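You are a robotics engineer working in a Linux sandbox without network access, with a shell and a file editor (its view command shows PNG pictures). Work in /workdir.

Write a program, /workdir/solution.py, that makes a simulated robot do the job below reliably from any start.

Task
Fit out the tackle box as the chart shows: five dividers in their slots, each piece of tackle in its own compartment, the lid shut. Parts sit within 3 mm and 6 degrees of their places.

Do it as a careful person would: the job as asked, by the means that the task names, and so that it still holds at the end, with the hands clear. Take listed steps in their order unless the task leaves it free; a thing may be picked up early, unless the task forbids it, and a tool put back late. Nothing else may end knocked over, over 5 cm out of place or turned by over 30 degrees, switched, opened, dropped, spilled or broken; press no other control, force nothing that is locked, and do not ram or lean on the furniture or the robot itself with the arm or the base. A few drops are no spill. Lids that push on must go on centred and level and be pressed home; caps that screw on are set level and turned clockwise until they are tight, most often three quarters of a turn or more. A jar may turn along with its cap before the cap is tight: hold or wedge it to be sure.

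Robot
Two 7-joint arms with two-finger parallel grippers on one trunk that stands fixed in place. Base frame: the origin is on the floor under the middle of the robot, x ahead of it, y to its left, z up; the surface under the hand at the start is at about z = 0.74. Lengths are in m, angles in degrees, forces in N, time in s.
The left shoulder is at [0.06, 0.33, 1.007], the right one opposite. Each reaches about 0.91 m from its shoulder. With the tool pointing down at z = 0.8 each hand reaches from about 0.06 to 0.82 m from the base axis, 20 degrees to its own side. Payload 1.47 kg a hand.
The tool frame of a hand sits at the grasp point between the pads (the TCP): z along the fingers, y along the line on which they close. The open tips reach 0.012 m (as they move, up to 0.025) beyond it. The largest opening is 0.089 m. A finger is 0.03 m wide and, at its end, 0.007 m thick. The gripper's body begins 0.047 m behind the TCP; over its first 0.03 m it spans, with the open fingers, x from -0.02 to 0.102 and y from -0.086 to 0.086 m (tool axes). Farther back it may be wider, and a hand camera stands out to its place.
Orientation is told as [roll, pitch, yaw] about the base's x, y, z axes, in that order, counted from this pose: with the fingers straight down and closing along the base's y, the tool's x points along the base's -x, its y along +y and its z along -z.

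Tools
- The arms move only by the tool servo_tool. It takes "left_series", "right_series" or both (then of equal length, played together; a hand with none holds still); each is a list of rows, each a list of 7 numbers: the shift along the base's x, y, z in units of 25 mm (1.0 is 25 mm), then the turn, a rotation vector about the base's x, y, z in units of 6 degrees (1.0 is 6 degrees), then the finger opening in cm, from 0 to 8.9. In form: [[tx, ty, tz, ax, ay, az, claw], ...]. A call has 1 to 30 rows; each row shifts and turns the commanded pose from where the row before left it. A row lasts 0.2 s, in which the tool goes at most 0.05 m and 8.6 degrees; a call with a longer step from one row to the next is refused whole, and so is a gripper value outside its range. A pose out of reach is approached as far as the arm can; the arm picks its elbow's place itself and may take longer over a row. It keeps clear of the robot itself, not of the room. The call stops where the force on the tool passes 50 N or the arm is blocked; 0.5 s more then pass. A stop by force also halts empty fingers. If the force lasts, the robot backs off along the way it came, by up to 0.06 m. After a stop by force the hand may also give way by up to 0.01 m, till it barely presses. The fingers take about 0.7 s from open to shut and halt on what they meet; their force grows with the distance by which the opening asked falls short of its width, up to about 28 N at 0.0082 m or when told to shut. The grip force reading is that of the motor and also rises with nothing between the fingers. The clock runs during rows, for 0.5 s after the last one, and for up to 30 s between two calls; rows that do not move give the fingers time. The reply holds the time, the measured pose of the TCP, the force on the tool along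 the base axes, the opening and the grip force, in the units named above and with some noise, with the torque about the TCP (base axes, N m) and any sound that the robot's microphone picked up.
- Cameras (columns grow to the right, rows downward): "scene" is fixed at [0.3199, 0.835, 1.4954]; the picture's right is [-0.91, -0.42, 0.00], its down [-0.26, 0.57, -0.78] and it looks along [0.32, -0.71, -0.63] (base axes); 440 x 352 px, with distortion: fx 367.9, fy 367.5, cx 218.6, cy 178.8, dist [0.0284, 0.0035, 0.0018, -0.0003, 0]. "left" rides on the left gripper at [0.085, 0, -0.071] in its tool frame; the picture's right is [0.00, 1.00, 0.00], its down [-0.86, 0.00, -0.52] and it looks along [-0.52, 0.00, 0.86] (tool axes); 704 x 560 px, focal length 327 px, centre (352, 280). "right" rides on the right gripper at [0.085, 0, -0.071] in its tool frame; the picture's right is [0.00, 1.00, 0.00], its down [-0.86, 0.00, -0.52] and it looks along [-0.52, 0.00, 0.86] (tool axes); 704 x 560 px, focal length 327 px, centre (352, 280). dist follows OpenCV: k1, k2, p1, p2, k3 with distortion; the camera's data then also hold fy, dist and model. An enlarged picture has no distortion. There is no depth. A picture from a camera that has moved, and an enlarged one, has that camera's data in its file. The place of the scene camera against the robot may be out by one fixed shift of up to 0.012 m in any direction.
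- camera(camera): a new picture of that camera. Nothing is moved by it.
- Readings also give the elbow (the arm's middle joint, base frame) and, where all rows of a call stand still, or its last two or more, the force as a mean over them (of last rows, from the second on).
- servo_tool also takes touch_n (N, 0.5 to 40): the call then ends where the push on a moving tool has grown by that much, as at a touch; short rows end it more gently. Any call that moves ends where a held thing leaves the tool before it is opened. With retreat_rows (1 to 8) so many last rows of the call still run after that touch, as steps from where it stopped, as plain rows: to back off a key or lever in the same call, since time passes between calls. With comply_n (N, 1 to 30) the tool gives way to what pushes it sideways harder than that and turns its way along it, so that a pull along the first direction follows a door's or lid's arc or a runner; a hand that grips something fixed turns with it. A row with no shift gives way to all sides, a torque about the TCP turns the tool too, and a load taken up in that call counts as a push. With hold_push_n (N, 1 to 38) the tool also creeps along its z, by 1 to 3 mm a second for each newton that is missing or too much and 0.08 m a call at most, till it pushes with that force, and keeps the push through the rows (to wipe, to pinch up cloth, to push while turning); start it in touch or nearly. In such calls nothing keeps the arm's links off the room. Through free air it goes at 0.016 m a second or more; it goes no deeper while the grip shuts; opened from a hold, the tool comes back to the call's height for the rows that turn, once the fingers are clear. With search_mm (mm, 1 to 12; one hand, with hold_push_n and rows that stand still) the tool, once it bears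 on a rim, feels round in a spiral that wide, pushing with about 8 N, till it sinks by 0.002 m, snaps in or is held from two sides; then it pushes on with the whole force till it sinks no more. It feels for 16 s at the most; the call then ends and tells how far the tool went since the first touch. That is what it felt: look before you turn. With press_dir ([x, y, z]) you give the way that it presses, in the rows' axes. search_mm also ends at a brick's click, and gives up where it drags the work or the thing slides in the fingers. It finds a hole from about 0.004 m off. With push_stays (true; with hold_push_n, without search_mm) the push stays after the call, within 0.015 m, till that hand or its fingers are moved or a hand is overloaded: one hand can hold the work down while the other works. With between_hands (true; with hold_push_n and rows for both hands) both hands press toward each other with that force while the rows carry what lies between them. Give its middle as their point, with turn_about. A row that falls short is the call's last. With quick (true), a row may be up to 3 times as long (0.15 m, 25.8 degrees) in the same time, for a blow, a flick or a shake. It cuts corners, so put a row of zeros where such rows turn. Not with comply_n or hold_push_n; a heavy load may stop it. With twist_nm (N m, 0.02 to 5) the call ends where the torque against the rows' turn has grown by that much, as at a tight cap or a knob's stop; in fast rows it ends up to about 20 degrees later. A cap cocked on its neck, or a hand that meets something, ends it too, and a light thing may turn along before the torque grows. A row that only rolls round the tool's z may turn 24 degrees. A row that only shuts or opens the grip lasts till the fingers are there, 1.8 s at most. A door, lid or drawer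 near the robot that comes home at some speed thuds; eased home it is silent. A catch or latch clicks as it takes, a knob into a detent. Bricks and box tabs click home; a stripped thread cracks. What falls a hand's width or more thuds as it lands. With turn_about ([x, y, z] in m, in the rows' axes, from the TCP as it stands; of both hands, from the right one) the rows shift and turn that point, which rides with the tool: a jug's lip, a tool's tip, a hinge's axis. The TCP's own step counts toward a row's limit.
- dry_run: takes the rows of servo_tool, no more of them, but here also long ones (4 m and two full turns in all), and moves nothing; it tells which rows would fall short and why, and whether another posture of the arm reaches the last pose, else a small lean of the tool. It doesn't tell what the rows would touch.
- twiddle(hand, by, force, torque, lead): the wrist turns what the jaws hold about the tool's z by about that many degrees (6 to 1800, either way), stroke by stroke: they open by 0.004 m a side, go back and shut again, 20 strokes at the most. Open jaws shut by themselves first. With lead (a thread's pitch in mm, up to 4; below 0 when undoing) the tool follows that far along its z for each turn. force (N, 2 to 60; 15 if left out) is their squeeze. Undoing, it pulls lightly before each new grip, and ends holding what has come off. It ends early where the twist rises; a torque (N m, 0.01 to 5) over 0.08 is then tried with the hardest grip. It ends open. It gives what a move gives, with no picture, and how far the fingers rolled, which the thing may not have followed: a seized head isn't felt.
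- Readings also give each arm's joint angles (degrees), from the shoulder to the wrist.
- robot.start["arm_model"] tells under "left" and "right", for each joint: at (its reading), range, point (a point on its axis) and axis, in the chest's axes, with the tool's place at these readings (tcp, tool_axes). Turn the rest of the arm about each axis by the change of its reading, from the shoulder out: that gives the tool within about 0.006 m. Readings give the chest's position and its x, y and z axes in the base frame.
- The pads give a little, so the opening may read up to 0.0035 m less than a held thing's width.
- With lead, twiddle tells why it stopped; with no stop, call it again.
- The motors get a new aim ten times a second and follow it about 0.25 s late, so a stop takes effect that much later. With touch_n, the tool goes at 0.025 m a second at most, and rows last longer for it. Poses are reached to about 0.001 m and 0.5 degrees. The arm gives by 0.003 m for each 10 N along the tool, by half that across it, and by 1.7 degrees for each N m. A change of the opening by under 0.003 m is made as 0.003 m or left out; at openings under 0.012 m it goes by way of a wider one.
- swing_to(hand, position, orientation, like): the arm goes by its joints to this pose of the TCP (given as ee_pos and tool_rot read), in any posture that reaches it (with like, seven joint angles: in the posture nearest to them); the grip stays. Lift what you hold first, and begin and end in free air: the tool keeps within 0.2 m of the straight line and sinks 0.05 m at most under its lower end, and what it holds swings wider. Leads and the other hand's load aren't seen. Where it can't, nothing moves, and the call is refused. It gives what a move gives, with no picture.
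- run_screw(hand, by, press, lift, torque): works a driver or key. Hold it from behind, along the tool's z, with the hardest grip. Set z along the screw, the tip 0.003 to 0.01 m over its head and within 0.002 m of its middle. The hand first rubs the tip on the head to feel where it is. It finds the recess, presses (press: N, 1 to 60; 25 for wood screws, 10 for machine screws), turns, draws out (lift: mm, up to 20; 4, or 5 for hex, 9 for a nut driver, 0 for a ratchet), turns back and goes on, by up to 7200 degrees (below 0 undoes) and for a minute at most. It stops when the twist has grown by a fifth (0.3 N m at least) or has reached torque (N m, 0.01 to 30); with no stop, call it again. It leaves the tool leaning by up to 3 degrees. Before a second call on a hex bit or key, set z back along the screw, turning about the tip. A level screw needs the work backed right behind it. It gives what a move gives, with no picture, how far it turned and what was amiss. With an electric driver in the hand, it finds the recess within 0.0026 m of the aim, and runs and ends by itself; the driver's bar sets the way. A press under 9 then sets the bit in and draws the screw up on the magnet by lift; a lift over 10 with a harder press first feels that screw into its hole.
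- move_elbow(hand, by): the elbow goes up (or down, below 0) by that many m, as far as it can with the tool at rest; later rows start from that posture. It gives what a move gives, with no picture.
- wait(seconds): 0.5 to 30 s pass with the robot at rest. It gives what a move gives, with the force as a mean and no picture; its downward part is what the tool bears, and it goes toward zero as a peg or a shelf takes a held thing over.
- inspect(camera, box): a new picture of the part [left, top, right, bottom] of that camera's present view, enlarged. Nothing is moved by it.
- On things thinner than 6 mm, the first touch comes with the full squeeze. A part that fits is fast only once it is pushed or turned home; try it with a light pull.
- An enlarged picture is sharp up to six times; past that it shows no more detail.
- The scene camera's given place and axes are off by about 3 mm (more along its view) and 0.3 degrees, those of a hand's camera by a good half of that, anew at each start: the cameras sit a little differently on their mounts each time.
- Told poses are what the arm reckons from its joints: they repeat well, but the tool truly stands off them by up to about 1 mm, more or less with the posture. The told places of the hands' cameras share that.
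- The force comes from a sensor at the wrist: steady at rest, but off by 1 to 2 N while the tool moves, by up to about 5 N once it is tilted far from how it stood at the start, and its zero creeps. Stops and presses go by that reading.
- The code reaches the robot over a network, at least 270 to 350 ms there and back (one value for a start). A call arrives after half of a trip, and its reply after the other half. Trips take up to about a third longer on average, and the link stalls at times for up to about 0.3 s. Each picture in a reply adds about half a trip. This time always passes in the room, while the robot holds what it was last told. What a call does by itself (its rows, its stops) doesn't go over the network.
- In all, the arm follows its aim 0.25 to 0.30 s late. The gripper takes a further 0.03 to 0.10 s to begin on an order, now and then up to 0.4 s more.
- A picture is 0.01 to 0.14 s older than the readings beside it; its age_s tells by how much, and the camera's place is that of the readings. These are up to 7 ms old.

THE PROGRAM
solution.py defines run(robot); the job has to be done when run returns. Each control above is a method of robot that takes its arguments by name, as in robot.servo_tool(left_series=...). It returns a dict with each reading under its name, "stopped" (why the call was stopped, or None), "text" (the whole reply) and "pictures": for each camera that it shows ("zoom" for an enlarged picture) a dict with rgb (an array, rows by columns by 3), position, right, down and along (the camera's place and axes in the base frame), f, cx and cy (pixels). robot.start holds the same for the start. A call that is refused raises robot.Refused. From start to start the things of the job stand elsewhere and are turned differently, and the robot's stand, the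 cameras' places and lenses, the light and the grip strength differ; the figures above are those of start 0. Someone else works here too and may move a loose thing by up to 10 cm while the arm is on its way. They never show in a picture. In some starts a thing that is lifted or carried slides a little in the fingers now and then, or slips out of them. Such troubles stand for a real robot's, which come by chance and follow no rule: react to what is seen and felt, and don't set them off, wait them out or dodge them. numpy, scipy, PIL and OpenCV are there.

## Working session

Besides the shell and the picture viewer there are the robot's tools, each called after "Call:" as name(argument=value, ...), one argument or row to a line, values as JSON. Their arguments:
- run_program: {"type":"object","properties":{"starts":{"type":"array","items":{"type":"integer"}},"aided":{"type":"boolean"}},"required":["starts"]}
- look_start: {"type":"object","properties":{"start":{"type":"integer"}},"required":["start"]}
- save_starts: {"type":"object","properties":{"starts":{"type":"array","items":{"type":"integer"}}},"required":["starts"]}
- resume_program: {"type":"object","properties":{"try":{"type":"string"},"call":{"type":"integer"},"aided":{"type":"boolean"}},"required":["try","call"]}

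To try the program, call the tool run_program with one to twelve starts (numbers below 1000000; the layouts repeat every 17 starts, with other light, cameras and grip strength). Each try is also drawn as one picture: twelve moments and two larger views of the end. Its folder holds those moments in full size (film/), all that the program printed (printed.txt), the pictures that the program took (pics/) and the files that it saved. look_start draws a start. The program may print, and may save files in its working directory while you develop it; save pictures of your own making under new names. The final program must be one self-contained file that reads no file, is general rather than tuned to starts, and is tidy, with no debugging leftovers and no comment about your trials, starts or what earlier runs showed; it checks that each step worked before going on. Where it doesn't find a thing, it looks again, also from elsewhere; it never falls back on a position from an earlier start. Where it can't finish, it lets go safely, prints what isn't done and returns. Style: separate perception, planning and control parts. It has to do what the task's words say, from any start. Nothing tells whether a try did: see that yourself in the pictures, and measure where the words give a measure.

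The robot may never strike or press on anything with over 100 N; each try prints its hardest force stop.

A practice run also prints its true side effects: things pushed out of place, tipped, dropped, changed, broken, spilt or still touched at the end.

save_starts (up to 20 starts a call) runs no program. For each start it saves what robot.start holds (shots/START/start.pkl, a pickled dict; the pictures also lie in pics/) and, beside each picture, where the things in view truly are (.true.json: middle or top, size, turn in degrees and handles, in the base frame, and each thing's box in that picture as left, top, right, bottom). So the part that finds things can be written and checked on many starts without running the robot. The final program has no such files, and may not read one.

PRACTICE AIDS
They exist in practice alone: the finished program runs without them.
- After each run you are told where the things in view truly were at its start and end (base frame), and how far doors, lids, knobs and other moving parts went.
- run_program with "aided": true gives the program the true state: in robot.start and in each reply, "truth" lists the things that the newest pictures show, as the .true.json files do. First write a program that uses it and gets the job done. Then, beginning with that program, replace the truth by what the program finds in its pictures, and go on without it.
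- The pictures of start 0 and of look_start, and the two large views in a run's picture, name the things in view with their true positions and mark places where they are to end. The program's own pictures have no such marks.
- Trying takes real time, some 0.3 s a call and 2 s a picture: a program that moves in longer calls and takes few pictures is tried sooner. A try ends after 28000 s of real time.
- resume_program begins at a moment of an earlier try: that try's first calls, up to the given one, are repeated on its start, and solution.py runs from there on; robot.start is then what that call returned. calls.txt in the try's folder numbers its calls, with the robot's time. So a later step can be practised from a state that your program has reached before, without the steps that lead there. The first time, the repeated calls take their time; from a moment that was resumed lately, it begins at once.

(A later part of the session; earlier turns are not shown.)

```bash
cd /workdir; cat src/n_scout.py src/q_job.py; cat dev/hooks.py
```

```text
class Scout:
    """Moves the cameras about and keeps the scene up to date with what they show."""

    def __init__(self, mover):
        self.mover, self.rig, self.scene = mover, mover.rig, mover.scene
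        self.offset = Pose()

    def views_from(self, hand, poses):
        """A view from each of the poses that the hand gets to."""
        for pose in poses:
            try:
                self.mover.travel(hand, hand.reach.within(pose), WIDE_OPEN)
            except Setback:
                continue
            yield hand.look()

    def close_views(self, hand, where, apart_from=None):
        """Views from near by of the point that where() gives, each from another side than the one before."""
        scene, taken = self.scene, []
        while True:
            point, obstacles = where(), scene.obstacles(apart_from)
            options = [(view[0] + abs(wrap(yaw - hand.wound_yaw)) / 60 + 3 * (yaw in taken), yaw, view[1])
                       for yaw in range(0, 360, 45) if not taken or abs(wrap(yaw - taken[-1])) > 80
                       for view in [close_view(hand.reach, point, yaw, obstacles)] if view]
            options.sort(key=lambda option: option[0])
            taken.append(options[self.mover.travel_to_any(hand, [option[2] for option in options], WIDE_OPEN)][1])
            yield self.check_box(hand)[0] if scene.is_over_box(point, 0.06) else hand.look()

    def hands_for(self, point):
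        """The hands, the one that is better placed for a point first."""
        return sorted(self.rig.hands, key=lambda hand: np.linalg.norm(point - hand.reach.shoulder)
                      + 0.4 * min(np.linalg.norm(point - hand.pose.p), 0.4))

    # ---- Box and chart

    def find_box(self):
        for hand in self.rig.hands:
            self.mover.park(hand.other)
            places = ((0.45, 0.06), (0.35, 0.0), (0.55, 0.1), (0.45, 0.3))
            for view in self.views_from(hand, (tool_pose([x, y * hand.sign, 1.05]) for x, y in places)):
                box = find_box(view)
                if box is not None:
                    self.scene.move_box(box)
                    return
        raise Setback("the box wasn't found")

    def calibrate(self, hand):
        """Learns how the hand's camera sits on its mount, from views of the box at several turns of the wrist."""
        self.mover.park(hand.other)
        for height in (0.17, 0.2, 0.15):
            over = self.scene.box.apply([-0.04, 0.04 * hand.sign, height])
            poses = [tool_pose(over, yaw * hand.sign, pitch) for yaw, pitch in ((0, 0), (60, 10), (130, 0))]
            views = list(self.views_from(hand, poses))
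            boxes = [follow_box(view, self.scene.box) for view in views]
            if len(views) == len(poses) and all(box is not None and box.apart(boxes[0])[0] < 0.015 for box in boxes):
                error, box = calibrate_mount(views, boxes)
                if rims_agree(views, box):
                    hand.mount_error = error
                    self.scene.move_box(box)
                    return
            self.scene.move_box(next((box for box in boxes[::-1] if box is not None), self.scene.box))
        raise Setback(f"the {hand.side} camera couldn't be set against the box")

    def chart_views(self, hand):
        """Views toward the back of the table; one that shows a drawing is followed by one aimed right at it."""
        x, y = self.scene.box.p[:2]
        poses = (tool_pose([max(x - back, 0.38), y + aside * hand.sign, 1.02], yaw * hand.sign, pitch)
                 for back, aside, yaw, pitch in ((0.1, 0.29, 5, -49), (0.15, 0.36, -8, -42), (0.05, 0.24, 18, -54),
                                                 (0.1, 0.29, 40, -45), (0.15, 0.1, -10, -45)))
        for view in self.views_from(hand, poses):
            yield view
            aims = [view.camera.p + view.rays(corners.mean(0)) for corners in drawing_corners(view)]
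            yield from self.views_from(hand, (camera_pose(view.camera.p, aim, 16.0) for aim in aims[:1]))

    def read_chart(self):
        charts = (read_chart(view) for hand in self.rig.hands for view in self.chart_views(hand))
        self.scene.chart = next(filter(None, charts), None)
        if self.scene.chart is None:
            raise Setback("the chart couldn't be read")

    def check_box(self, hand):
        """Takes the box's pose from a view of this hand, as it stands; gives the view and that pose, if it shows."""
        view = hand.look()
        box = follow_box(view, self.scene.box)
        if box is not None:
            self.scene.move_box(box)
        return view, box

    def watch(self, hand, point=None, zoom=1.0):
        """Views of the box, or of a point over it, from a hand and from its partner, in terms of the first one's arm.

        The arms reckon their places slightly differently; the box, which both cameras see, ties them together.
        """
        far_view, far_box = self.check_box(hand.other)
        view, box = self.check_box(hand)
        if box is None and far_box is None:
            raise Setback("the box is out of sight")
        if box is not None and far_box is not None and box.apart(far_box)[0] < 0.008:
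            offset = box @ far_box.inverse()
            self.offset = offset if hand is self.rig.left else offset.inverse()
        offset = self.offset if hand is self.rig.left else self.offset.inverse()
        if box is None:
            self.scene.move_box(offset @ far_box)
        if point is not None:
            far_view = hand.other.look(point, zoom)
        far_view.camera = offset @ far_view.camera
        return [far_view, view]

    def views_of_box(self, place):
        """Two close views of a place, given in the box's frame, taken while the box stood still."""
        scene = self.scene
        for hand in self.hands_for(scene.box.apply(place)):
            views, box = [], scene.box
            try:
                for view in islice(self.close_views(hand, lambda: scene.box.apply(place)), 4):
                    views, box = [*(views if scene.box.apart(box)[0] < 0.005 else []), view], scene.box
                    if len(views) == 2:
                        return views
            except Setback:
                continue
        raise Setback("the box couldn't be looked into")

    def check_slot(self, slot, views=None):
        """Notes whether a divider sits in a slot, from the views if they show it, else from close ones."""
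        scene = self.scene
        scene.seated.discard(slot)
        if (views and is_seated(views, divider_seat(scene.box, *slot), scene.screens())
                or is_seated(self.views_of_box([lane_x(slot[0]), slot_y(slot[1]), 0.0]),
                             divider_seat(scene.box, *slot), scene.screens())):
            scene.seated.add(slot)
            scene.things = [thing for thing in scene.things if not scene.is_seated(thing)]

    def review_box(self):
        """Goes over all that should be in the box, and looks closer at whatever isn't plainly there."""
        scene = self.scene
        views, box = self.views_of_box([0, 0, 0.02]), scene.box
        doubted = [thing for thing in scene.things if scene.is_over_box(thing.pose.p)
                   and not is_still_there(views, thing, scene.screens(thing))]
        for slot in scene.chart.slots:
            self.check_slot(slot, views if scene.box.apart(box)[0] < 0.004 else None)
        for thing in doubted:
            if thing in scene.things:
                self.inspect(thing)

    def look_at_lid(self):
        for hand in self.rig.hands:
            self.mover.post(hand, (60, 72, 50, 85, 90, 75))
        views = [self.check_box(hand)[0] for hand in self.rig.hands]
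        angle = lid_angle(views, self.scene.box)
        if angle is None:
            raise Setback("the lid's tab isn't in sight")
        self.scene.lid = angle

    # ---- Loose things

    def survey(self, hand, kinds, wide=False):
        """Looks over the hand's side of the table for things of these kinds, and for the boards."""
        scene, turn_out = self.scene, 25 * hand.sign
        places = [(0.36, 0.14, 0), (0.36, 0.40, 0), (0.6, 0.40, 0), (0.58, 0.2, 0), (0.62, 0.28, -15)]
        if wide:
            places = [(0.3, 0.02, 0), (0.5, 0.0, 0), (0.6, 0.12, -20), (0.45, 0.28, 0), (0.66, 0.42, -15),
                      (0.45, 0.55, 0), (0.28, 0.3, 10)]
            turn_out = 60 * hand.sign
        views = list(self.views_from(hand, (tool_pose([x, y * hand.sign, 1.0], turn_out * (1 - abs(pitch) / 20), pitch)
                                            for x, y, pitch in places)))
        if not views:
            raise Setback(f"the {hand.side} hand couldn't look over the table")
        for name, kind in (("board", BOARD), ("rack", RACK)):
            found = find_board(views, kind, scene.screens())
            if found:
                setattr(scene, name, found.pose)
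        scene.bare[hand.side] = bare_table(views)
        for kind in kinds:
            self.note_things(views, kind)

    def note_things(self, views, kind):
        """Brings the loose things of a kind up to date with the views."""
        scene = self.scene
        found = [replace(thing, views=()) for thing in search_thing(views, kind, scene.screens())]
        if kind is DIVIDER and scene.rack:
            found = [replace(thing, views=thing.views[-1:])
                     for thing in racked_dividers(views, scene.rack, scene.screens())] + found
        found = [thing for thing in found if thing.match > 0.55 and not scene.is_seated(thing)]
        known = [thing for thing in scene.things_of(kind) if not is_gone(views, thing, scene.screens())]
        count = DIVIDER_COUNT - len(scene.seated) if kind is DIVIDER else 1
        scene.things = [thing for thing in scene.things if thing.kind is not kind] + distinct(found + known)[:count]

    def find(self, kind):
        """A close sighting of the next thing of a kind, looked for over ever more of the table and in the box."""
        scene = self.scene
        hands = self.rig.hands if kind is DIVIDER else self.rig.hands[::-1]
        if scene.stale:
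            self.survey(hands[0], [kind] if kind is DIVIDER else [one for one in TACKLE if not scene.is_packed(one)])
            scene.stale = False
        searches = [partial(self.survey, hand, [kind], wide) for wide in (False, True) for hand in hands]
        searches.insert(1, lambda: self.note_things(self.views_of_box([0, 0, 0.02]), kind))
        while searches or scene.things_of(kind):
            thing = min(scene.things_of(kind), key=lambda one: (one.match > 0, one.pose.apart(scene.box)[0]),
                        default=None)
            if thing is None:
                searches.pop(0)()
            elif thing.views or self.inspect(thing):
                return thing
        raise Lost(f"the {kind.name} wasn't found")

    def inspect(self, thing):
        """Sights a thing closely from two sides, and tells whether it did; else forgets the thing."""
        for hand in self.hands_for(thing.pose.p):
            try:
                if self.sight_closely(hand, thing):
                    return True
                break
            except Setback:
                continue
        self.scene.things.remove(thing)
        return False

    def sight_closely(self, hand, thing):
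        scene, views, box = self.scene, [], self.scene.box
        for view in islice(self.close_views(hand, lambda: thing.pose.p, thing), 4):
            views, box = [*(views[-1:] if scene.box.apart(box)[0] < 0.005 else []), view], scene.box
            seen = sight_again(views, thing, scene.screens(thing))
            if seen is None and len(views) > 1:
                views = views[-1:]
                seen = sight_again(views, thing, scene.screens(thing))
            if seen is None:
                continue
            shift = seen.pose.apart(thing.pose)[0]
            scene.stale |= thing.match > 0 and shift > 0.025
            if len(views) > 1 and shift < 0.04:
                self.refine_boards(views)
                thing.adopt(settle(views, seen, scene.levels(seen), scene.screens(thing)))
                return True
            thing.pose = seen.pose
        return False

    def refine_boards(self, views):
        for name, kind in (("board", BOARD), ("rack", RACK)):
            pose = getattr(self.scene, name)
            if pose is not None and any(view.faces(pose.p, 0.0) for view in views):
                seen = fit_thing(views, kind, pose, np.array([3, 3, 0.1, 0.1, 0.1, 1]), self.scene.screens())
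                if seen.match > 0.65:
                    setattr(self.scene, name, seen.pose)

    def confirm(self, hand, thing):
        """Refines a sighting by a view from where the hand stands; tells whether the thing is still just there."""
        view = self.check_box(hand)[0] if self.scene.is_over_box(thing.pose.p) else hand.look()
        screens = self.scene.screens(thing)
        if not is_still_there([view], thing, screens):
            thing.views = ()
            return False
        views = [earlier for earlier in thing.views[-2:] if earlier.side == hand.side]
        thing.adopt(fit_lying([*views, view], thing.kind, thing.pose, screens))
        return True

    def in_hand(self, hand):
        """Measures the box, and how the load sits between the fingers; tells whether the load showed clearly."""
        load, tool = hand.load, hand.pose
        views = self.watch(hand, (tool @ load.pose).p, 3.0 if load.kind is DIVIDER else 2.0)
        seen = sight_held(views, load.kind, tool @ load.pose, tool.R, self.scene.screens())
        held = tool.inverse() @ seen.pose
        hand.load = Load(load.kind, held, hand.gap) if load.kind is DIVIDER else load.slid(held, hand.gap)
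        return seen.match > 0.5


# ======================================================================================================================
# The job
# ======================================================================================================================

FACE_ON, ASLANT = (90, 75, 60), (60, 72, 50, 85)


class Job:
    """The steps of the task in their order, each tried again after a setback."""

    def __init__(self, robot):
        self.rig = Rig(robot)
        self.scene = Scene()
        self.mover = Mover(self.rig, self.scene)
        self.scout = Scout(self.mover)
        self.handler = Handler(self.scout)
        self.tried = Counter()

    def attempt(self, step, *arguments):
        """What a step gives, or None after a setback."""
        try:
            return step(*arguments)
        except (Setback, ValueError, cv2.error) as setback:
            print(f"Setback: {setback}.")
            self.tried["search"] += isinstance(setback, Lost)
            return None

    def persist(self, step, *arguments, tries=14):
        """Repeats a step until it tells that its aim is met."""
        self.handler.failed.clear()
        self.tried.clear()
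        for _ in range(tries):
            if self.attempt(step, *arguments):
                return True
            self.free_hands()
            if self.tried["search"]:
                break
        return False

    def free_hands(self):
        """Sets down whatever the hands still hold, and notes where a lost thing should be looked for."""
        for hand in self.rig.hands:
            if hand.load is not None and hand.holds(hand.load.width):
                rests = table_rests(self.scene, hand.load.kind, hand.pose @ hand.load.pose)
                self.attempt(self.handler.put_on_table, hand, rests)
            if hand.load is not None and hand.holds(hand.load.width):
                self.attempt(self.handler.put_down_here, hand)
            if hand.load is not None:
                self.scene.things.append(Sighting(hand.load.kind, (hand.pose @ hand.load.pose).at_height(BOARD_Z)))
                hand.load = None

    def get_ready(self):
        self.scout.find_box()
        self.scout.calibrate(self.rig.left)
        self.scout.read_chart()
        self.scout.survey(self.rig.left, [DIVIDER])
        self.scout.calibrate(self.rig.right)
        self.scout.survey(self.rig.right, TACKLE)
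        return True

    def place(self, thing, rests_in):
        """Brings a thing to one of its rests in the box and gives the hand that did it; None if there's no way."""
        bearings = FACE_ON if thing.kind is DIVIDER else ASLANT
        plan = self.handler.choose(thing, rests_in(self.scene.box), bearings)
        if plan is None:
            return None
        hand, grasp, release = plan
        self.handler.pick(hand, thing, grasp)
        self.mover.post(hand.other, bearings)
        self.handler.put_in_box(hand, rests_in, release)
        return hand

    def set_out(self, thing):
        """Moves a thing to where it lies better for the hands; tells whether there was a way."""
        plans = (self.handler.choose(thing, table_rests(self.scene, thing.kind, thing.pose, thing, righting))
                 for righting in (True, False))
        plan = next(filter(None, plans), None)
        if plan is None:
            return False
        hand, grasp, release = plan
        self.tried["set out"] += 1
        self.handler.pick(hand, thing, grasp)
        self.handler.put_on_table(hand, [release.rest])
        return True

    def shove(self, thing):
        if not any(self.handler.shove(hand, thing) for hand in self.scout.hands_for(thing.pose.p)):
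            self.handler.failed.clear()
            thing.views = ()
            raise Setback(f"no way to take the {thing.kind.name} was found")

    def fit_divider(self, slot):
        if self.tried["entry"]:
            self.scout.check_slot(slot)
            self.tried["entry"] = 0
        if slot in self.scene.seated:
            return True
        thing = self.scout.find(DIVIDER)
        self.tried["entry"] = 1
        hand = self.place(thing, lambda box: slot_rests(box, *slot))
        if hand:
            hand.grip(WIDE_OPEN)
            self.scout.check_slot(slot, self.scout.watch(hand, divider_seat(self.scene.box, *slot).p, 3.0))
        self.tried["entry"] = 0
        if not hand and not self.set_out(thing):
            self.shove(thing)
        return slot in self.scene.seated

    def pack(self, kind, if_easy):
        """Takes a piece of tackle one step toward its compartment; if_easy leaves it where that needs a detour."""
        scene, cell = self.scene, self.scene.chart.compartments[kind]
        thing = self.scout.find(kind)
        packed = scene.is_packed(kind)
        if packed and (lies_neatly(thing, scene.box, cell) or self.tried["tidying"]):
            return True
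        self.tried["tidying"] += packed
        if self.place(thing, lambda box: compartment_rests(box, cell, kind)):
            return False
        if packed or if_easy:
            return True
        if not (self.tried["set out"] < 4 and self.set_out(thing)
                or self.place(thing, lambda box: compartment_rests(box, cell, kind, rough=True))):
            self.shove(thing)
        return False

    def review(self):
        self.scout.review_box()
        return True

    def shut(self):
        self.scout.look_at_lid()
        if self.scene.lid > 2:
            self.handler.shut_lid()
            self.scout.look_at_lid()
        return self.scene.lid <= 2

    def do(self):
        scene = self.scene
        if not self.persist(self.get_ready, tries=3):
            return
        for _ in range(2):
            for slot in sorted(scene.chart.slots, key=lambda slot: -slot[1]):
                self.persist(self.fit_divider, slot)
            for if_easy, kind in product((True, False), TACKLE):
                if not scene.is_packed(kind):
                    self.persist(self.pack, kind, if_easy, tries=5 if if_easy else 14)
            self.persist(self.review, tries=2)
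            if not self.missing():
                self.persist(self.shut, tries=5)
                return

    def missing(self):
        """What isn't in its place in the box."""
        scene = self.scene
        if scene.chart is None:
            return ["the dividers", "the tackle"]
        return ([f"the divider in lane {lane + 1}, slot {slot}" for lane, slot in scene.chart.slots
                 if (lane, slot) not in scene.seated]
                + [f"the {kind.name}" for kind in TACKLE if not scene.is_packed(kind)])

    def finish(self):
        self.free_hands()
        for hand in self.rig.hands:
            self.attempt(self.mover.park, hand)
        undone = self.missing() + (["the lid"] if self.scene.lid > 2 else [])
        print(f"Not done: {'; '.join(undone)}." if undone else "The tackle box is fitted out and shut.")


def run(robot):
    job = Job(robot)
    try:
        job.do()
    finally:
        job.finish()

# ---- dev hooks
import pickle as _pk, time as _tm, traceback as _tb
_S=dict(n=0,truth={},job=None,t0=_tm.time(),div=[],log=open('log.txt','w'),stops=0)
_KEY={'minnow':'minnow','pencil':'pencil','crank':'crank','popper':'popper','sinker':'sinker','bead tub':'tub','float':'float','leader spool':'spool','divider':'yellow divider'}
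def _log(*a):
    print('[%d %.0fs]'%(_S['n'],_S['job'].rig.readings['t'] if _S['job'] else 0),*a,file=_S['log'],flush=True)
_print=print
def print(*a,**k):
    if 'file' not in k: _print('[%d]'%_S['n'],*[str(x)[:150] for x in a]); _log('PRINT',*a)
    else: _print(*a,**k)
_call=Rig.call
def _c(self,control,**a):
    _S['n']+=1
    if _S['n']==_S.get('limit',1150): raise KeyboardInterrupt
    r=_call(self,control,**a)
    if r.get('truth') and control in('camera','inspect'):
        _S['last']=r['truth']
    extra=[l[:160] for l in r['text'].split('\n') if control=='servo_tool' and not l.startswith(('left_','right_','chest','t:')) and 'joints allow' not in l and l.strip()]
    if extra: _log('  reply',str(extra)[:130])
    if control=='dry_run' and 'fall short' in r['text']: _log('  dry',r['text'][:200].replace('\n',' '))
    return r
Rig.call=_c
_look=Hand.look
def _l(self,at=None,zoom=1.0):
    v=_look(self,at,zoom); sc=_S['job'].scene; v.n=_S['n']; v.truth=_S.get('last')
    if _S.get('keep',True):
        _pk.dump(dict(pic=dict(rgb=(v.rgb*self.white*255).round().astype(np.uint8),position=v.camera.p,right=v.camera.R[:,0],down=v.camera.R[:,1],along=v.camera.R[:,2],f=v.focal,cx=v.centre[0]+.5,cy=v.centre[1]+.5),white=self.white,hands=[(b.pose.p,b.pose.R,b.half) for b in v.hands],truth=v.truth,box=sc.box and (sc.box.p,sc.box.R),side=self.side,seated=set(sc.seated),things=[(t.kind.name,t.pose.p,t.pose.R,t.match) for t in sc.things],tool=(self.pose.p,self.pose.R),load=self.load and (self.load.kind.name,self.load.pose.p,self.load.pose.R,self.load.width),board=sc.board and (sc.board.p,sc.board.R),rack=sc.rack and (sc.rack.p,sc.rack.R)),open('v%03d.pkl'%v.n,'wb'))
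    return v
Hand.look=_l
def _tr(kind,p):
    c=[t for t in (_S.get('last') or []) if _KEY[kind.name] in t['name']]
    return min(c,key=lambda t:np.linalg.norm(np.array(t['centre'])-p)) if c else None
def _v(a): return ','.join('%.0f'%x for x in a)
def _err(kind,pose):
    t=_tr(kind,pose.p); tilt=angle_between(pose.R[:,2],UP)
    if not t: return 'at %s y%.0f t%.0f'%(_v(pose.p*1000),pose.yaw,tilt)
    return 'err %s yaw %.0f tilt %.0f/%s'%(_v((pose.p-t['centre'])*1000),wrap(pose.yaw-t['yaw']-(90 if kind is DIVIDER else 180),180 if kind is DIVIDER else 360) if kind.form!='round' else 0,tilt,t['tilt'])
def _wrap(cls,name,after=None,before=None):
    f=getattr(cls,name); static=isinstance(cls.__dict__[name],staticmethod)
    def g(*a,**k):
        if before: before(*a,**k)
        t=_tm.time(); r=f(*a,**k); _S['dt']=_tm.time()-t
        if after: after(r,*a,**k)
        return r
    setattr(cls,name,staticmethod(g) if static else g)
def _t(p): return '%s y%.0f l%.0f'%(_v(p.p*1000),lean_and_yaw(p.R)[1],angle_between(p.R[:,2],-UP))
def _inbox(s,t):
    if t.kind is DIVIDER or not s.scene.is_over_box(t.pose.p): return ''
    c=s.scene.chart.compartments[t.kind]; return 'OFF %s y%.0f'%(_v((s.scene.box.local(t.pose.p)-c.middle)[:2]*1000),wrap(t.pose.yaw-s.scene.box.yaw-90))
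_wrap(Scout,'inspect',lambda r,s,t:_log('inspect',r,t.kind.name,'m%.2f'%t.match,_err(t.kind,t.pose),_inbox(s,t),[v.n for v in t.views]))
_wrap(Scout,'confirm',lambda r,s,h,t:_log('confirm',r,'m%.2f %s'%(t.match,_err(t.kind,t.pose))))
_wrap(Scout,'in_hand',lambda r,s,h:_log('in_hand',r,_err(h.load.kind,h.pose@h.load.pose),'moved %.1fmm %.1fdeg'%(1000*_S['held'].apart(h.load.pose)[0],_S['held'].apart(h.load.pose)[1]),'gap',h.gap),lambda s,h:_S.update(held=h.load.pose))
_wrap(Scout,'survey',lambda r,s,h,k,w=False:_log('survey',h.side,w,' '.join('%s %.2f'%(t.kind.name[:3],t.match) for t in s.scene.things if t.kind in k),'board',s.scene.board and _v(s.scene.board.p*1000),'rack',s.scene.rack and _v(s.scene.rack.p*1000)))
_wrap(Scout,'calibrate',lambda r,s,h:_log('cal',h.side,h.mount_error.p.round(4),turn_vector(h.mount_error.R).round(2),s.scene.box.p.round(4),round(s.scene.box.yaw,1)))
_wrap(Scout,'read_chart',lambda r,s:_log('chart',s.scene.chart.slots,[(c.lane,c.left,c.head) for c in s.scene.chart.compartments.values()]))
_wrap(Scout,'check_slot',lambda r,s,sl,v=None:_log('slot',sl,sl in s.scene.seated,_err(DIVIDER,divider_seat(s.scene.box,*sl))))
_wrap(Handler,'choose',lambda r,s,t,re,b=():_log('choose',t.kind.name,'%.0fs'%_S['dt'],r and '%s %s open %.0f/%.1f -> %s drop %.0f shift %.0f'%(r[0].side,_t(r[1].tool),1000*r[1].opening,1000*r[1].load.width,_t(r[2].tool),1000*r[2].drop,1000*np.linalg.norm(r[2].shift))))
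_wrap(Handler,'pick',lambda r,s,h,t,g:_log('picked gap',h.gap))
_wrap(Handler,'shove',lambda r,s,h,t:print('shove',t.kind.name,r))
_wrap(Handler,'put_on_table',lambda r,s,h,t:print('set down',s.scene.things[-1].kind.name,_v(s.scene.things[-1].pose.p*1000)))
_wrap(Handler,'let_go',None,lambda s,h,o,d:_log('let go',_t(h.pose),'drop %.0f'%(1000*d),'F',h.reading('ft_force')))
_gr=Hand.grip
def _g(self,gap):
    g=self.gap; _gr(self,gap)
    if _S.get('letting'): _log('   grip',g,'ask %.4f'%gap,'->',self.gap)
Hand.grip=_g
_wrap(Handler,'let_go',lambda r,s,h,o,d:(_S.update(letting=0),_log('   lifted F',h.reading('ft_force'))),lambda *a:_S.update(letting=1))
_wrap(Scout,'look_at_lid',lambda r,s:_log('lid',s.scene.lid,[t.get('now') for t in _S.get('last') or [] if 'lid' in t['name']]))
_mb=Scene.move_box
def _m(self,box):
    if self.box is not None and self.box.apart(box)[0]>0.006: print('box moved',_v((box.p-self.box.p)*1000))
    _mb(self,box)
Scene.move_box=_m
_att=Job.attempt
def _a(self,step,*a):
    def g(*a):
        try: return step(*a)
        except (ValueError,cv2.error): _print(_tb.format_exc()[-700:]); raise
    return _att(self,g,*a)
Job.attempt=_a
def _verdict(job):
    T={}
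    for cam in ('scene','left','right'):
        for t in job.rig.call('camera',camera=cam).get('truth') or []: T[t['name'],str(t['centre'])]=t
    T=list(T.values()); b=[t for t in T if t['name']=='tackle box']
    if not b: return
    box=level_pose(*b[0]['centre'][:2],RIM_Z,b[0]['yaw']+90); out=[]
    for k,c in job.scene.chart.compartments.items():
        for t in T:
            if _KEY[k.name] in t['name']:
                d=(box.local(t['centre'])-c.middle)*1000; out.append('%s %.0f,%.0f,%.0f%s t%d'%(k.name[:3],d[0],d[1],d[2]+33-1000*k.half[2],' y%d'%wrap(t['yaw']+180-box.yaw-90) if k.form=='long' else '',t['tilt']))
    _print('END',' | '.join(out),'lid',[t['now'] for t in T if 'lid' in t['name']])
def _main(job): job.do()
def run(robot):
    job=_S['job']=Job(robot)
    try:
        _main(job)
    except (Exception,KeyboardInterrupt): _print(_tb.format_exc()[-900:])
    finally:
        if job.scene.chart: _verdict(job)
        job.finish()
        _print('calls',_S['n'],'t',job.rig.readings['t'],'real %.0f'%(_tm.time()-_S['t0']))
```

```bash
cd /workdir; cat src/c_view.py src/e_things.py
```

```text
# ======================================================================================================================
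# Perception
# ======================================================================================================================

TINTS = 80


def white_point(picture):
    """A camera's colour cast, from the pale parts of one of its pictures."""
    rgb = cv2.GaussianBlur(np.asarray(picture["rgb"], np.float32) / 255, (0, 0), 1.5).reshape(-1, 3)
    high, low = rgb.max(1), rgb.min(1)
    pale = rgb[(high > 0.35) & (high < 0.95) & (low > 0.78 * high)]
    white = np.median(pale, 0) if len(pale) > 500 else np.ones(3, np.float32)
    return white / white.mean()


class View:
    """A hand camera's picture with the camera's pose, corrected for its colour cast and the error of its mount."""

    def __init__(self, picture, side, mount_error, white, hands):
        axes = np.column_stack([picture["right"], picture["down"], picture["along"]])
        self.told = Pose(np.array(picture["position"], float), Rotation.from_matrix(axes).as_matrix())
        self.camera = self.told @ mount_error
        self.focal = float(picture["f"])
        self.centre = np.array([picture["cx"], picture["cy"]], float) - 0.5
        self.rgb = np.asarray(picture["rgb"], np.float32) / 255 / white
        self.hue, self.sat, self.val = cv2.split(cv2.cvtColor(cv2.GaussianBlur(self.rgb, (0, 0), 0.8),
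                                                              cv2.COLOR_RGB2HSV))
        self.side, self.hands, self._masks = side, list(hands), {}

    @cached_property
    def tint(self):
        """Each pixel's colour, apart from its brightness, as two indices below TINTS."""
        level = np.log(cv2.GaussianBlur(self.rgb, (0, 0), 0.8) + 0.04)
        return np.clip((level[..., [0, 2]] - level[..., [1]]) / 0.03 + TINTS / 2, 0, TINTS - 1).astype(np.uint8)

    def project(self, points):
        local = self.camera.local(points)
        return local[..., :2] / np.maximum(local[..., 2:], 1e-3) * self.focal + self.centre

    def rays(self, pixels):
        flat = (np.asarray(pixels, float) - self.centre) / self.focal
        return np.concatenate([flat, np.ones_like(flat[..., :1])], -1) @ self.camera.R.T

    def on_level(self, pixels, z):
        rays = self.rays(pixels)
        return self.camera.p + rays * (z - self.camera.p[2]) / np.minimum(rays[..., 2:], -1e-3)

    def sample(self, image, points, outside=0.0):
        """The image's values where the points appear."""
        pixels = self.project(points)
        return ndimage.map_coordinates(np.asarray(image, np.float32), [pixels[..., 1], pixels[..., 0]], order=1,
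                                       cval=outside)

    def hidden(self, pixels, depth, blocks=()):
        """Which pixels lie outside the picture, or show a hand or one of the blocks nearer than the depth."""
        rays, size = self.rays(pixels), np.array(self.val.shape[::-1])
        result = ((pixels < 2) | (pixels > size - 3)).any(-1)
        for block in [*self.hands, *blocks]:
            result |= block.grown(0.0015).entry(self.camera.p, rays) < depth
        return result

    def pixel(self, point):
        return np.clip(np.round(self.project(point)), 0, np.array(self.val.shape[::-1]) - 1).astype(int)

    def faces(self, point, radius):
        """Whether a ball round the point comes into the picture."""
        depth = self.depth(point)
        return depth > 0.04 and np.linalg.norm(self.project(point) - self.pixel(point)) < radius * self.focal / depth

    def depth(self, point):
        return self.camera.local(point)[..., 2]

    def colour(self, hue, sat=(0, 1), val=(0, 1)):
        """The mask of pixels within the given ranges."""
        if (hue, sat, val) not in self._masks:
            self._masks[hue, sat, val] = (((self.hue - hue[0]) % 360 <= hue[1] - hue[0]) & (self.sat >= sat[0])
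                                          & (self.sat <= sat[1]) & (self.val >= val[0])
                                          & (np.minimum(self.val, 1) <= val[1]))
        return self._masks[hue, sat, val]

    def own_colour(self, kind):
        return self.colour(*kind.colour) | self.colour(*kind.glare) if kind.glare else self.colour(*kind.colour)


# ---- Loose things ----------------------------------------------------------------------------------------------------

@dataclass(eq=False)
class Sighting:
    """Where a thing was seen, and how well its outline there matches the views (0 to 1; 0 for a mere guess)."""
    kind: Kind
    pose: Pose
    match: float = 0.0
    views: tuple = ()

    def adopt(self, other):
        self.pose, self.match, self.views = other.pose, other.match, other.views

    def distance(self, points):
        local = self.pose.local(points)
        return np.min([(local @ faces[:, :3].T + faces[:, 3]).max(-1) for faces in self.kind.faces], 0)


def outlines(view, kind, pose):
    """The convex outline of each of the thing's parts in the picture."""
    pixels = [view.project(pose.apply(part)) for part in kind.parts]
    return [part[cv2.convexHull(part.astype(np.float32), returnPoints=False)[:, 0]] for part in pixels]


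def outline_distance(view, kind, pose, pixels):
    """How far, in mm, the pixels lie outside the thing's outline."""
    distances = []
    for corners in outlines(view, kind, pose):
        normals = (np.roll(corners, -1, 0) - corners) @ [[0, -1], [1, 0]]
        normals /= np.linalg.norm(normals, axis=1, keepdims=True) + 1e-9
        distances.append((pixels @ normals.T - (corners * normals).sum(1)).max(1))
    return np.min(distances, 0) * 1000 * view.depth(pose.p) / view.focal


def drawn(view, kind, pose, margin=0.0):
    """The mask of the pixels that the thing, grown by a margin, would cover."""
    mask, width = np.zeros(view.val.shape, np.uint8), round(2 * margin * view.focal / max(view.depth(pose.p), 0.03))
    for corners in outlines(view, kind, pose):
        corners = np.round(np.clip(corners, -4000, 4000) * 8).astype(np.int32)
        cv2.fillConvexPoly(mask, corners, 1, shift=3)
        if width > 1:
            cv2.polylines(mask, [corners], True, 1, width, shift=3)
    return mask > 0


def disc(pixels):
    return cv2.getStructuringElement(cv2.MORPH_ELLIPSE, (2 * int(max(pixels, 1)) + 1,) * 2)


def silhouette(view, kind, pose, reach):
    """The mask of what shows of the thing within reach of where it is expected.

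    That is its own colour, and whatever is joined to it and unlike the ground round about.
    """
    near = drawn(view, kind, pose, reach)
    own = near & view.own_colour(kind)
    mask = own.copy()
    if kind.mottled and own.any() and not near.all():
        ring, ground = drawn(view, kind, pose, reach + 0.005) & ~near, np.zeros((TINTS, TINTS), np.float32)
        np.add.at(ground, tuple(view.tint[ring].T), 1)
        common = cv2.GaussianBlur(ground, (0, 0), 1) > 0.002 * ground.sum()
        mask[near] |= ndimage.distance_transform_edt(~common)[tuple(view.tint[near].T)] > 1.5
        mask[near] |= (view.sat[near] < 0.16) & (view.val[near] > 1.3 * np.percentile(view.val[ring], 80))
    size = view.focal / max(view.depth(pose.p), 0.03) / 1000
    mask = cv2.morphologyEx(cv2.medianBlur(mask.astype(np.uint8), 3), cv2.MORPH_CLOSE, disc(size))
    _, labels = cv2.connectedComponents(mask)
    votes = np.bincount(labels[own & drawn(view, kind, pose, reach / 2)], minlength=2)
    votes[0] = 0
    return np.isin(labels, np.flatnonzero(votes > 0.05 * votes.max()))


def border(view, kind, pose, reach, blocks):
    """Up to some 120 pixels on the true border of the thing's silhouette."""
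    contours, _ = cv2.findContours(silhouette(view, kind, pose, reach).astype(np.uint8), cv2.RETR_EXTERNAL,
                                   cv2.CHAIN_APPROX_NONE)
    pixels = np.concatenate([np.zeros((0, 1, 2), int), *contours])[:, 0]
    inner = cv2.erode(drawn(view, kind, pose, reach).astype(np.uint8), disc(1))
    pixels = pixels[inner[pixels[:, 1], pixels[:, 0]] > 0][::len(pixels) // 120 + 1].astype(float)
    return pixels[is_shown(view, kind, pose, pixels, blocks)]


def is_shown(view, kind, pose, pixels, blocks):
    """At which of the pixels nothing stands between the camera and the thing."""
    front = Block(pose, kind.half).grown(0.004).entry(view.camera.p, view.rays(pixels)) + 0.007
    return ~view.hidden(pixels, np.minimum(front, view.depth(pose.p) + min(kind.half[1:].max(), 0.01)), blocks)


def overlap(view, kind, pose, blocks):
    """The shares of the thing's outline that show its own colour and its silhouette, and that should show it."""
    model, seen = drawn(view, kind, pose), silhouette(view, kind, pose, 0.008)
    if kind.form != "plate":
        seen = ndimage.binary_fill_holes(seen)
    rows, columns = np.nonzero(model | seen)
    stride = len(rows) // 1500 + 1
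    shown = is_shown(view, kind, pose, np.column_stack([columns, rows])[::stride].astype(float), blocks)
    at = rows[::stride][shown], columns[::stride][shown]
    whole = max(model.sum(), *(cv2.contourArea(corners.astype(np.float32)) for corners in outlines(view, kind, pose)))
    return np.array([(model & view.own_colour(kind))[at].sum(), (model & seen)[at].sum(), shown.sum()]) * stride / (
        whole + 1)


def match(views, kind, pose, blocks=()):
    coloured, common, union = np.sum([overlap(view, kind, pose, blocks) for view in views], 0)
    return float(min(common, coloured / kind.coloured) / (union + 0.08))


def fit_thing(views, kind, guess, slack, blocks=(), reaches=(0.012, 0.004), axes=None):
    """The sighting near a guess whose outline fits the views.

    slack tells how far off the guess may be, in mm along and degrees about the axes (its own if none are given).
    """
    axes = guess.R if axes is None else axes

    def pose(v):
        return guess.turned(axes @ v[3:]).shifted(axes @ v[:3] / 1000)

    def misfit(v):
        distances = [outline_distance(view, kind, pose(v), pixels) for view, pixels in zip(views, borders)]
        return np.concatenate([soft * np.arcsinh(np.concatenate(distances) / soft), 2 * v / slack])

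    values, views = np.zeros(6), [view for view in views if view.faces(guess.p, kind.half.max())]
    for reach in reaches:
        borders, soft = [border(view, kind, pose(values), reach, blocks) for view in views], 125 * reach
        if sum(map(len, borders)) < 12:
            return Sighting(kind, guess)
        values = least_squares(lambda v: misfit(v - 100), values + 100, method="lm", diff_step=1e-4, xtol=1e-5,
                               ftol=1e-3, max_nfev=150).x - 100
    return Sighting(kind, pose(values), match(views, kind, pose(values), blocks), tuple(views))


LYING_SLACK = np.array([20, 20, 0.05, 0.1, 0.1, 20])


def slack_of(kind, views):
    """How far off a guess at a thing that lies about may be; one view alone tells little about its height."""
    slack = {"long": [20, 20, 4, 3, 10, 30], "round": [20, 20, 4, 12, 12, 5], "plate": [20, 20, 4, 10, 10, 30],
             "board": [50, 50, 0.1, 0.1, 0.1, 30]}[kind.form]
    return np.array(slack, float) * (1 if len(views) > 1 else np.array([1, 1, 0.1, 0.3, 0.3, 1]))


def postures(kind, middle, yaw):
    """The ways in which a thing may lie whose colour shows round a middle, stretched along a yaw."""
    if kind.form == "long":
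        return [level_pose(*middle, yaw + flip) @ Pose(np.array([-kind.mark, 0, 0])) for flip in (0, 180)]
    if kind.form == "round":
        tilt = 30 if kind is SPOOL else 90
        return [Pose(middle)] + [Pose(middle, spin(way) @ turn([0, tilt, 0])) for way in range(0, 360, 60)]
    return [level_pose(*middle, yaw), *(Pose(middle, spin(yaw + way) @ turn([90, 0, 0])) for way in (0, 90))]


def colour_patches(view, kind, blocks=()):
    """The middle, on the level at which things lie, and the yaw of each patch of the kind's colour and size."""
    own = cv2.morphologyEx(view.own_colour(kind).astype(np.uint8), cv2.MORPH_OPEN, np.ones((2, 2)))
    _, labels, stats, middles = cv2.connectedComponentsWithStats(cv2.morphologyEx(own, cv2.MORPH_CLOSE, disc(1)))
    level, found = BOARD_Z + 0.004, []
    for index in np.flatnonzero(stats[1:, cv2.CC_STAT_AREA] > 20) + 1:
        middle = view.on_level(middles[index], level)
        depth = view.depth(middle)
        share = stats[index, cv2.CC_STAT_AREA] * (depth / view.focal) ** 2 / (4 * np.prod(np.sort(kind.half)[1:]))
        if (0.2 * kind.coloured < share < 2 and (WORK_AREA[0] < middle[:2]).all() and (middle[:2] < WORK_AREA[1]).all()
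                and not view.hidden(middles[index][None], depth, blocks)[0]):
            points = view.on_level(np.argwhere(labels == index)[:, ::-1], level)
            found.append((points.mean(0), heading(np.linalg.eigh(np.cov(points[:, :2].T))[1][:, 1]), share))
    return [patch[:2] for patch in sorted(found, key=lambda patch: abs(np.log(patch[2] / 0.7)))[:6]]


def label_up(views, tub):
    """The sighting of the tub, turned so that its z points out of the end with the white label."""
    votes = 0.0
    for view, end in product(views, (-1, 1)):
        spots = tub.pose.apply(np.pad(grid(*[np.linspace(-0.006, 0.006, 5)] * 2), ((0, 0), (0, 1)),
                                      constant_values=end * TUB.half[2]))
        facing = end * tub.pose.R[:, 2] @ unit(view.camera.p - spots[12])
        if facing > 0.15 and not view.hidden(view.project(spots), view.depth(spots)).all():
            votes += end * facing * (view.sample(view.sat < 0.25, spots).mean() - 0.3)
    return tub if votes >= 0 else replace(tub, pose=tub.pose @ Pose(R=turn([180, 0, 0])))


def search_thing(views, kind, blocks=()):
    """The sightings, best first, that fit the patches of the kind's colour in the views."""
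    sightings = []
    for view in views[::-1]:
        for middle, yaw in colour_patches(view, kind, blocks):
            if any(sighting.match > 0.75 and drawn(view, kind, sighting.pose)[tuple(view.pixel(middle)[::-1])]
                   for sighting in sightings):
                continue
            guesses = postures(kind, middle, yaw)[:1 if kind.form == "round" else None]
            rough = [fit_thing([view], kind, guess, slack_of(kind, [view]), blocks, (0.012,)) for guess in guesses]
            fits = [fit_thing(views, kind, one.pose, slack_of(kind, views), blocks, (0.02, 0.008, 0.004))
                    for one in rough if one.match > 0.35]
            if fits and kind.form == "round" and fits[0].match > 0.5:
                tilted = [fit_thing(views, kind, guess, slack_of(kind, views), blocks, (0.006, 0.004))
                          for guess in postures(kind, fits[0].pose.p, yaw)[1:]]
                fits += [replace(one, match=one.match - 0.01) for one in tilted]
            sightings += fits
    sightings = [label_up(views, sighting) if kind is TUB else sighting for sighting in sightings]
    return sorted(sightings, key=lambda sighting: -sighting.match)


def sight_again(views, thing, blocks):
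    """The best sighting in the views of a thing that is expected at a pose, or None."""
    kind = thing.kind
    if kind is DIVIDER and thing.match > 0:
        unchanged = fit_thing(views, kind, thing.pose, LYING_SLACK, blocks, (0.012, 0.004), np.eye(3))
        if unchanged.match > 0.6:
            return unchanged
    found = [fit_thing(views, kind, thing.pose, slack_of(kind, views), blocks)]
    found += [one for one in search_thing(views, kind, blocks) if one.pose.apart(thing.pose)[0] < 0.2]
    best = max(found, key=lambda one: one.match + 0.02 * (one is found[0]))
    return (label_up(views, best) if kind is TUB else best) if best.match > 0.5 else None


def settle(views, thing, levels, blocks):
    """The sighting refined by knowing that a thing lies on one of the levels, and flat where it looks nearly so."""
    kind, pose = thing.kind, thing.pose
    if kind.form == "long":
        pitch = np.degrees(np.arcsin(-pose.R[2, 0]))
        pose = level_pose(*pose.p, pose.yaw) @ Pose(R=turn([0, pitch if abs(pitch - kind.pitch) > 4 else kind.pitch, 0]))
    else:
        upward = max((sign * axis for axis in pose.R.T[2 if kind.form == "round" else 0:] for sign in (-1, 1)),
                     key=lambda axis: axis[2])
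        if angle_between(upward, UP) < (30 if kind is SINKER else 12):
            pose = pose.turned(swing(upward, UP))
    lowest = pose.apply(kind.points)[:, 2].min()
    level = min(levels, key=lambda z: abs(z + 0.001 - lowest))
    lying, gap = fit_lying(views, kind, kind.resting(pose, level), blocks), abs(level + 0.001 - lowest)
    return lying if gap < 0.0045 or (gap < 0.01 and lying.match > thing.match - 0.08) else thing


def fit_lying(views, kind, pose, blocks):
    """The sighting near a pose whose height and tilt are known."""
    return fit_thing(views, kind, pose, LYING_SLACK, blocks, (0.004,), np.eye(3))


def is_still_there(views, thing, blocks):
    """Whether the views show a thing just where it was seen before."""
    now = fit_thing(views, thing.kind, thing.pose, slack_of(thing.kind, views[:1]), blocks, (0.006, 0.004))
    shift, angle = now.pose.apart(thing.pose)
    return now.match > 0.45 and shift < 0.006 and (angle < 8 or thing.kind.form == "round")


def sight_held(views, kind, expected, axes, blocks):
    """The sighting of a thing between fingers that close along the y of the axes, along which it can't slide.

    Tackle is mostly hidden there; it counts as having slid only where that matches the views clearly better.
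    """
    seen = fit_thing(views, kind, expected, np.array([8, 0.7, 8, 1.5, 10, 1.5]), blocks, (0.012, 0.005, 0.0025), axes)
    unmoved = Sighting(kind, expected, match(views, kind, expected, blocks))
    return seen if seen.match > max(0.5, 0 if kind is DIVIDER else unmoved.match + 0.06) else unmoved


def is_gone(views, thing, blocks):
    """Whether the views show the place of an earlier sighting without the thing."""
    facing = [view for view in views if view.faces(thing.pose.p, 0.0)]
    coloured, _, shown = sum((overlap(view, thing.kind, thing.pose, blocks) for view in facing), np.zeros(3))
    return thing.match == 0 or (shown > 0.6 and coloured < 0.3 * thing.kind.coloured * shown)


def distinct(things):
    """The sightings without those that repeat an earlier one."""
    return [thing for number, thing in enumerate(things)
            if all(thing.pose.apart(earlier.pose)[0] > 0.025 for earlier in things[:number])]


def racked_dividers(views, rack, blocks):
    """Sightings of the dividers that stand in the rack."""
    places = rack_places(rack)
    others = [[Block(other, DIVIDER.half) for other in places if other is not place] + rack_blocks(rack)[1:]
              for place in places]
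    return [fit_thing(views, DIVIDER, place, np.array([4, 1, 0.05, 0.1, 0.1, 1]), [*blocks, *hiding], (0.006, 0.003))
            for place, hiding in zip(places, others)]


def is_seated(views, seat, blocks):
    """Whether the views show a divider's top edge just where it lies when the divider is right down in a seat."""
    edge, verdicts = seat.apply(grid(np.linspace(-0.018, 0.018, 9), [0.0], [DIVIDER.half[2]])), []
    for view in views:
        across = unit(cross(seat.R[:, 0], view.camera.p - edge[4]))
        across *= np.copysign(1, across[2])
        shown = edge[~view.hidden(view.project(edge), view.depth(edge) - 0.004, blocks)]
        if len(shown) > 4:
            margin = 0.003 + DIVIDER.half[1] * abs(across @ seat.R[:, 1]) + 2 * view.depth(edge[4]) / view.focal
            on, beyond = (view.sample(view.own_colour(DIVIDER), shown + way * across).mean()
                          for way in (-0.001 * across[2], margin))
            verdicts.append(on > 0.5 and beyond < 0.3)
    return bool(verdicts) and all(verdicts)


def lid_angle(views, box):
    """How far the lid stands open, by where its tab shows; None if it doesn't."""
    tab = grid(np.linspace(-TAB_END + 0.002, -LID_LENGTH - 0.002, 4), np.linspace(-0.017, 0.017, 9), [0.002])
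    angles = np.arange(0, 131.0)
    points = np.array([lid_frame(box, angle).apply(tab) for angle in angles])
    shares = [view.sample(view.own_colour(DIVIDER), points).mean(1) for view in views]
    score = np.mean(shares, 0)
    return float(angles[score > score.max() - 0.05].mean()) if score.max() > 0.3 else None


PLAN_CELL = 0.003


def plan_of(views, colour, z, blocks=()):
    """A plan of the level z over the work area: 1 where most of the views that show a place show that colour there."""
    axes = [np.arange(low, high, PLAN_CELL) for low, high in WORK_AREA.T]
    points = np.pad(grid(*axes), ((0, 0), (0, 1)), constant_values=z)
    votes = sum((view.sample(view.colour(*colour), points, 0.5) - 0.5) * (view.depth(points) > 0.05)
                * ~view.hidden(view.project(points), view.depth(points), blocks) for view in views)
    return (votes > 0.1).reshape(len(axes[0]), -1).astype(np.uint8)


def bare_table(views):
    """A plan that tells how far round each place the views show nothing but the table's top."""
    plan = cv2.morphologyEx(plan_of(views, TABLE_WOOD, TABLE_Z), cv2.MORPH_CLOSE, disc(1))
    return ndimage.distance_transform_edt(np.pad(plan, 1))[1:-1, 1:-1] * PLAN_CELL


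def find_board(views, kind, blocks=()):
    """The best sighting of a board of light wood, or None."""
    plan, cell = plan_of(views, LIGHT_WOOD, BOARD_Z, blocks), PLAN_CELL
    plan = cv2.morphologyEx(cv2.morphologyEx(plan, cv2.MORPH_CLOSE, disc(1)), cv2.MORPH_OPEN, disc(3))
    sightings = []
    for contour in cv2.findContours(plan, cv2.RETR_EXTERNAL, cv2.CHAIN_APPROX_NONE)[0]:
        if 0.4 < cv2.contourArea(contour) * cell ** 2 / (4 * kind.half[0] * kind.half[1]) < 1.7:
            middle, _, yaw = cv2.minAreaRect((contour[:, 0, ::-1] * cell + WORK_AREA[0]).astype(np.float32))
            sightings += [fit_thing(views, kind, level_pose(*middle, BOARD_Z - kind.half[2], wrap(yaw + way, 180)),
                                    slack_of(kind, views), blocks, (0.03, 0.012, 0.004)) for way in (0, 90)]
    best = max(sightings, key=lambda sighting: sighting.match, default=None)
    return best if best and best.match > 0.6 else None
```

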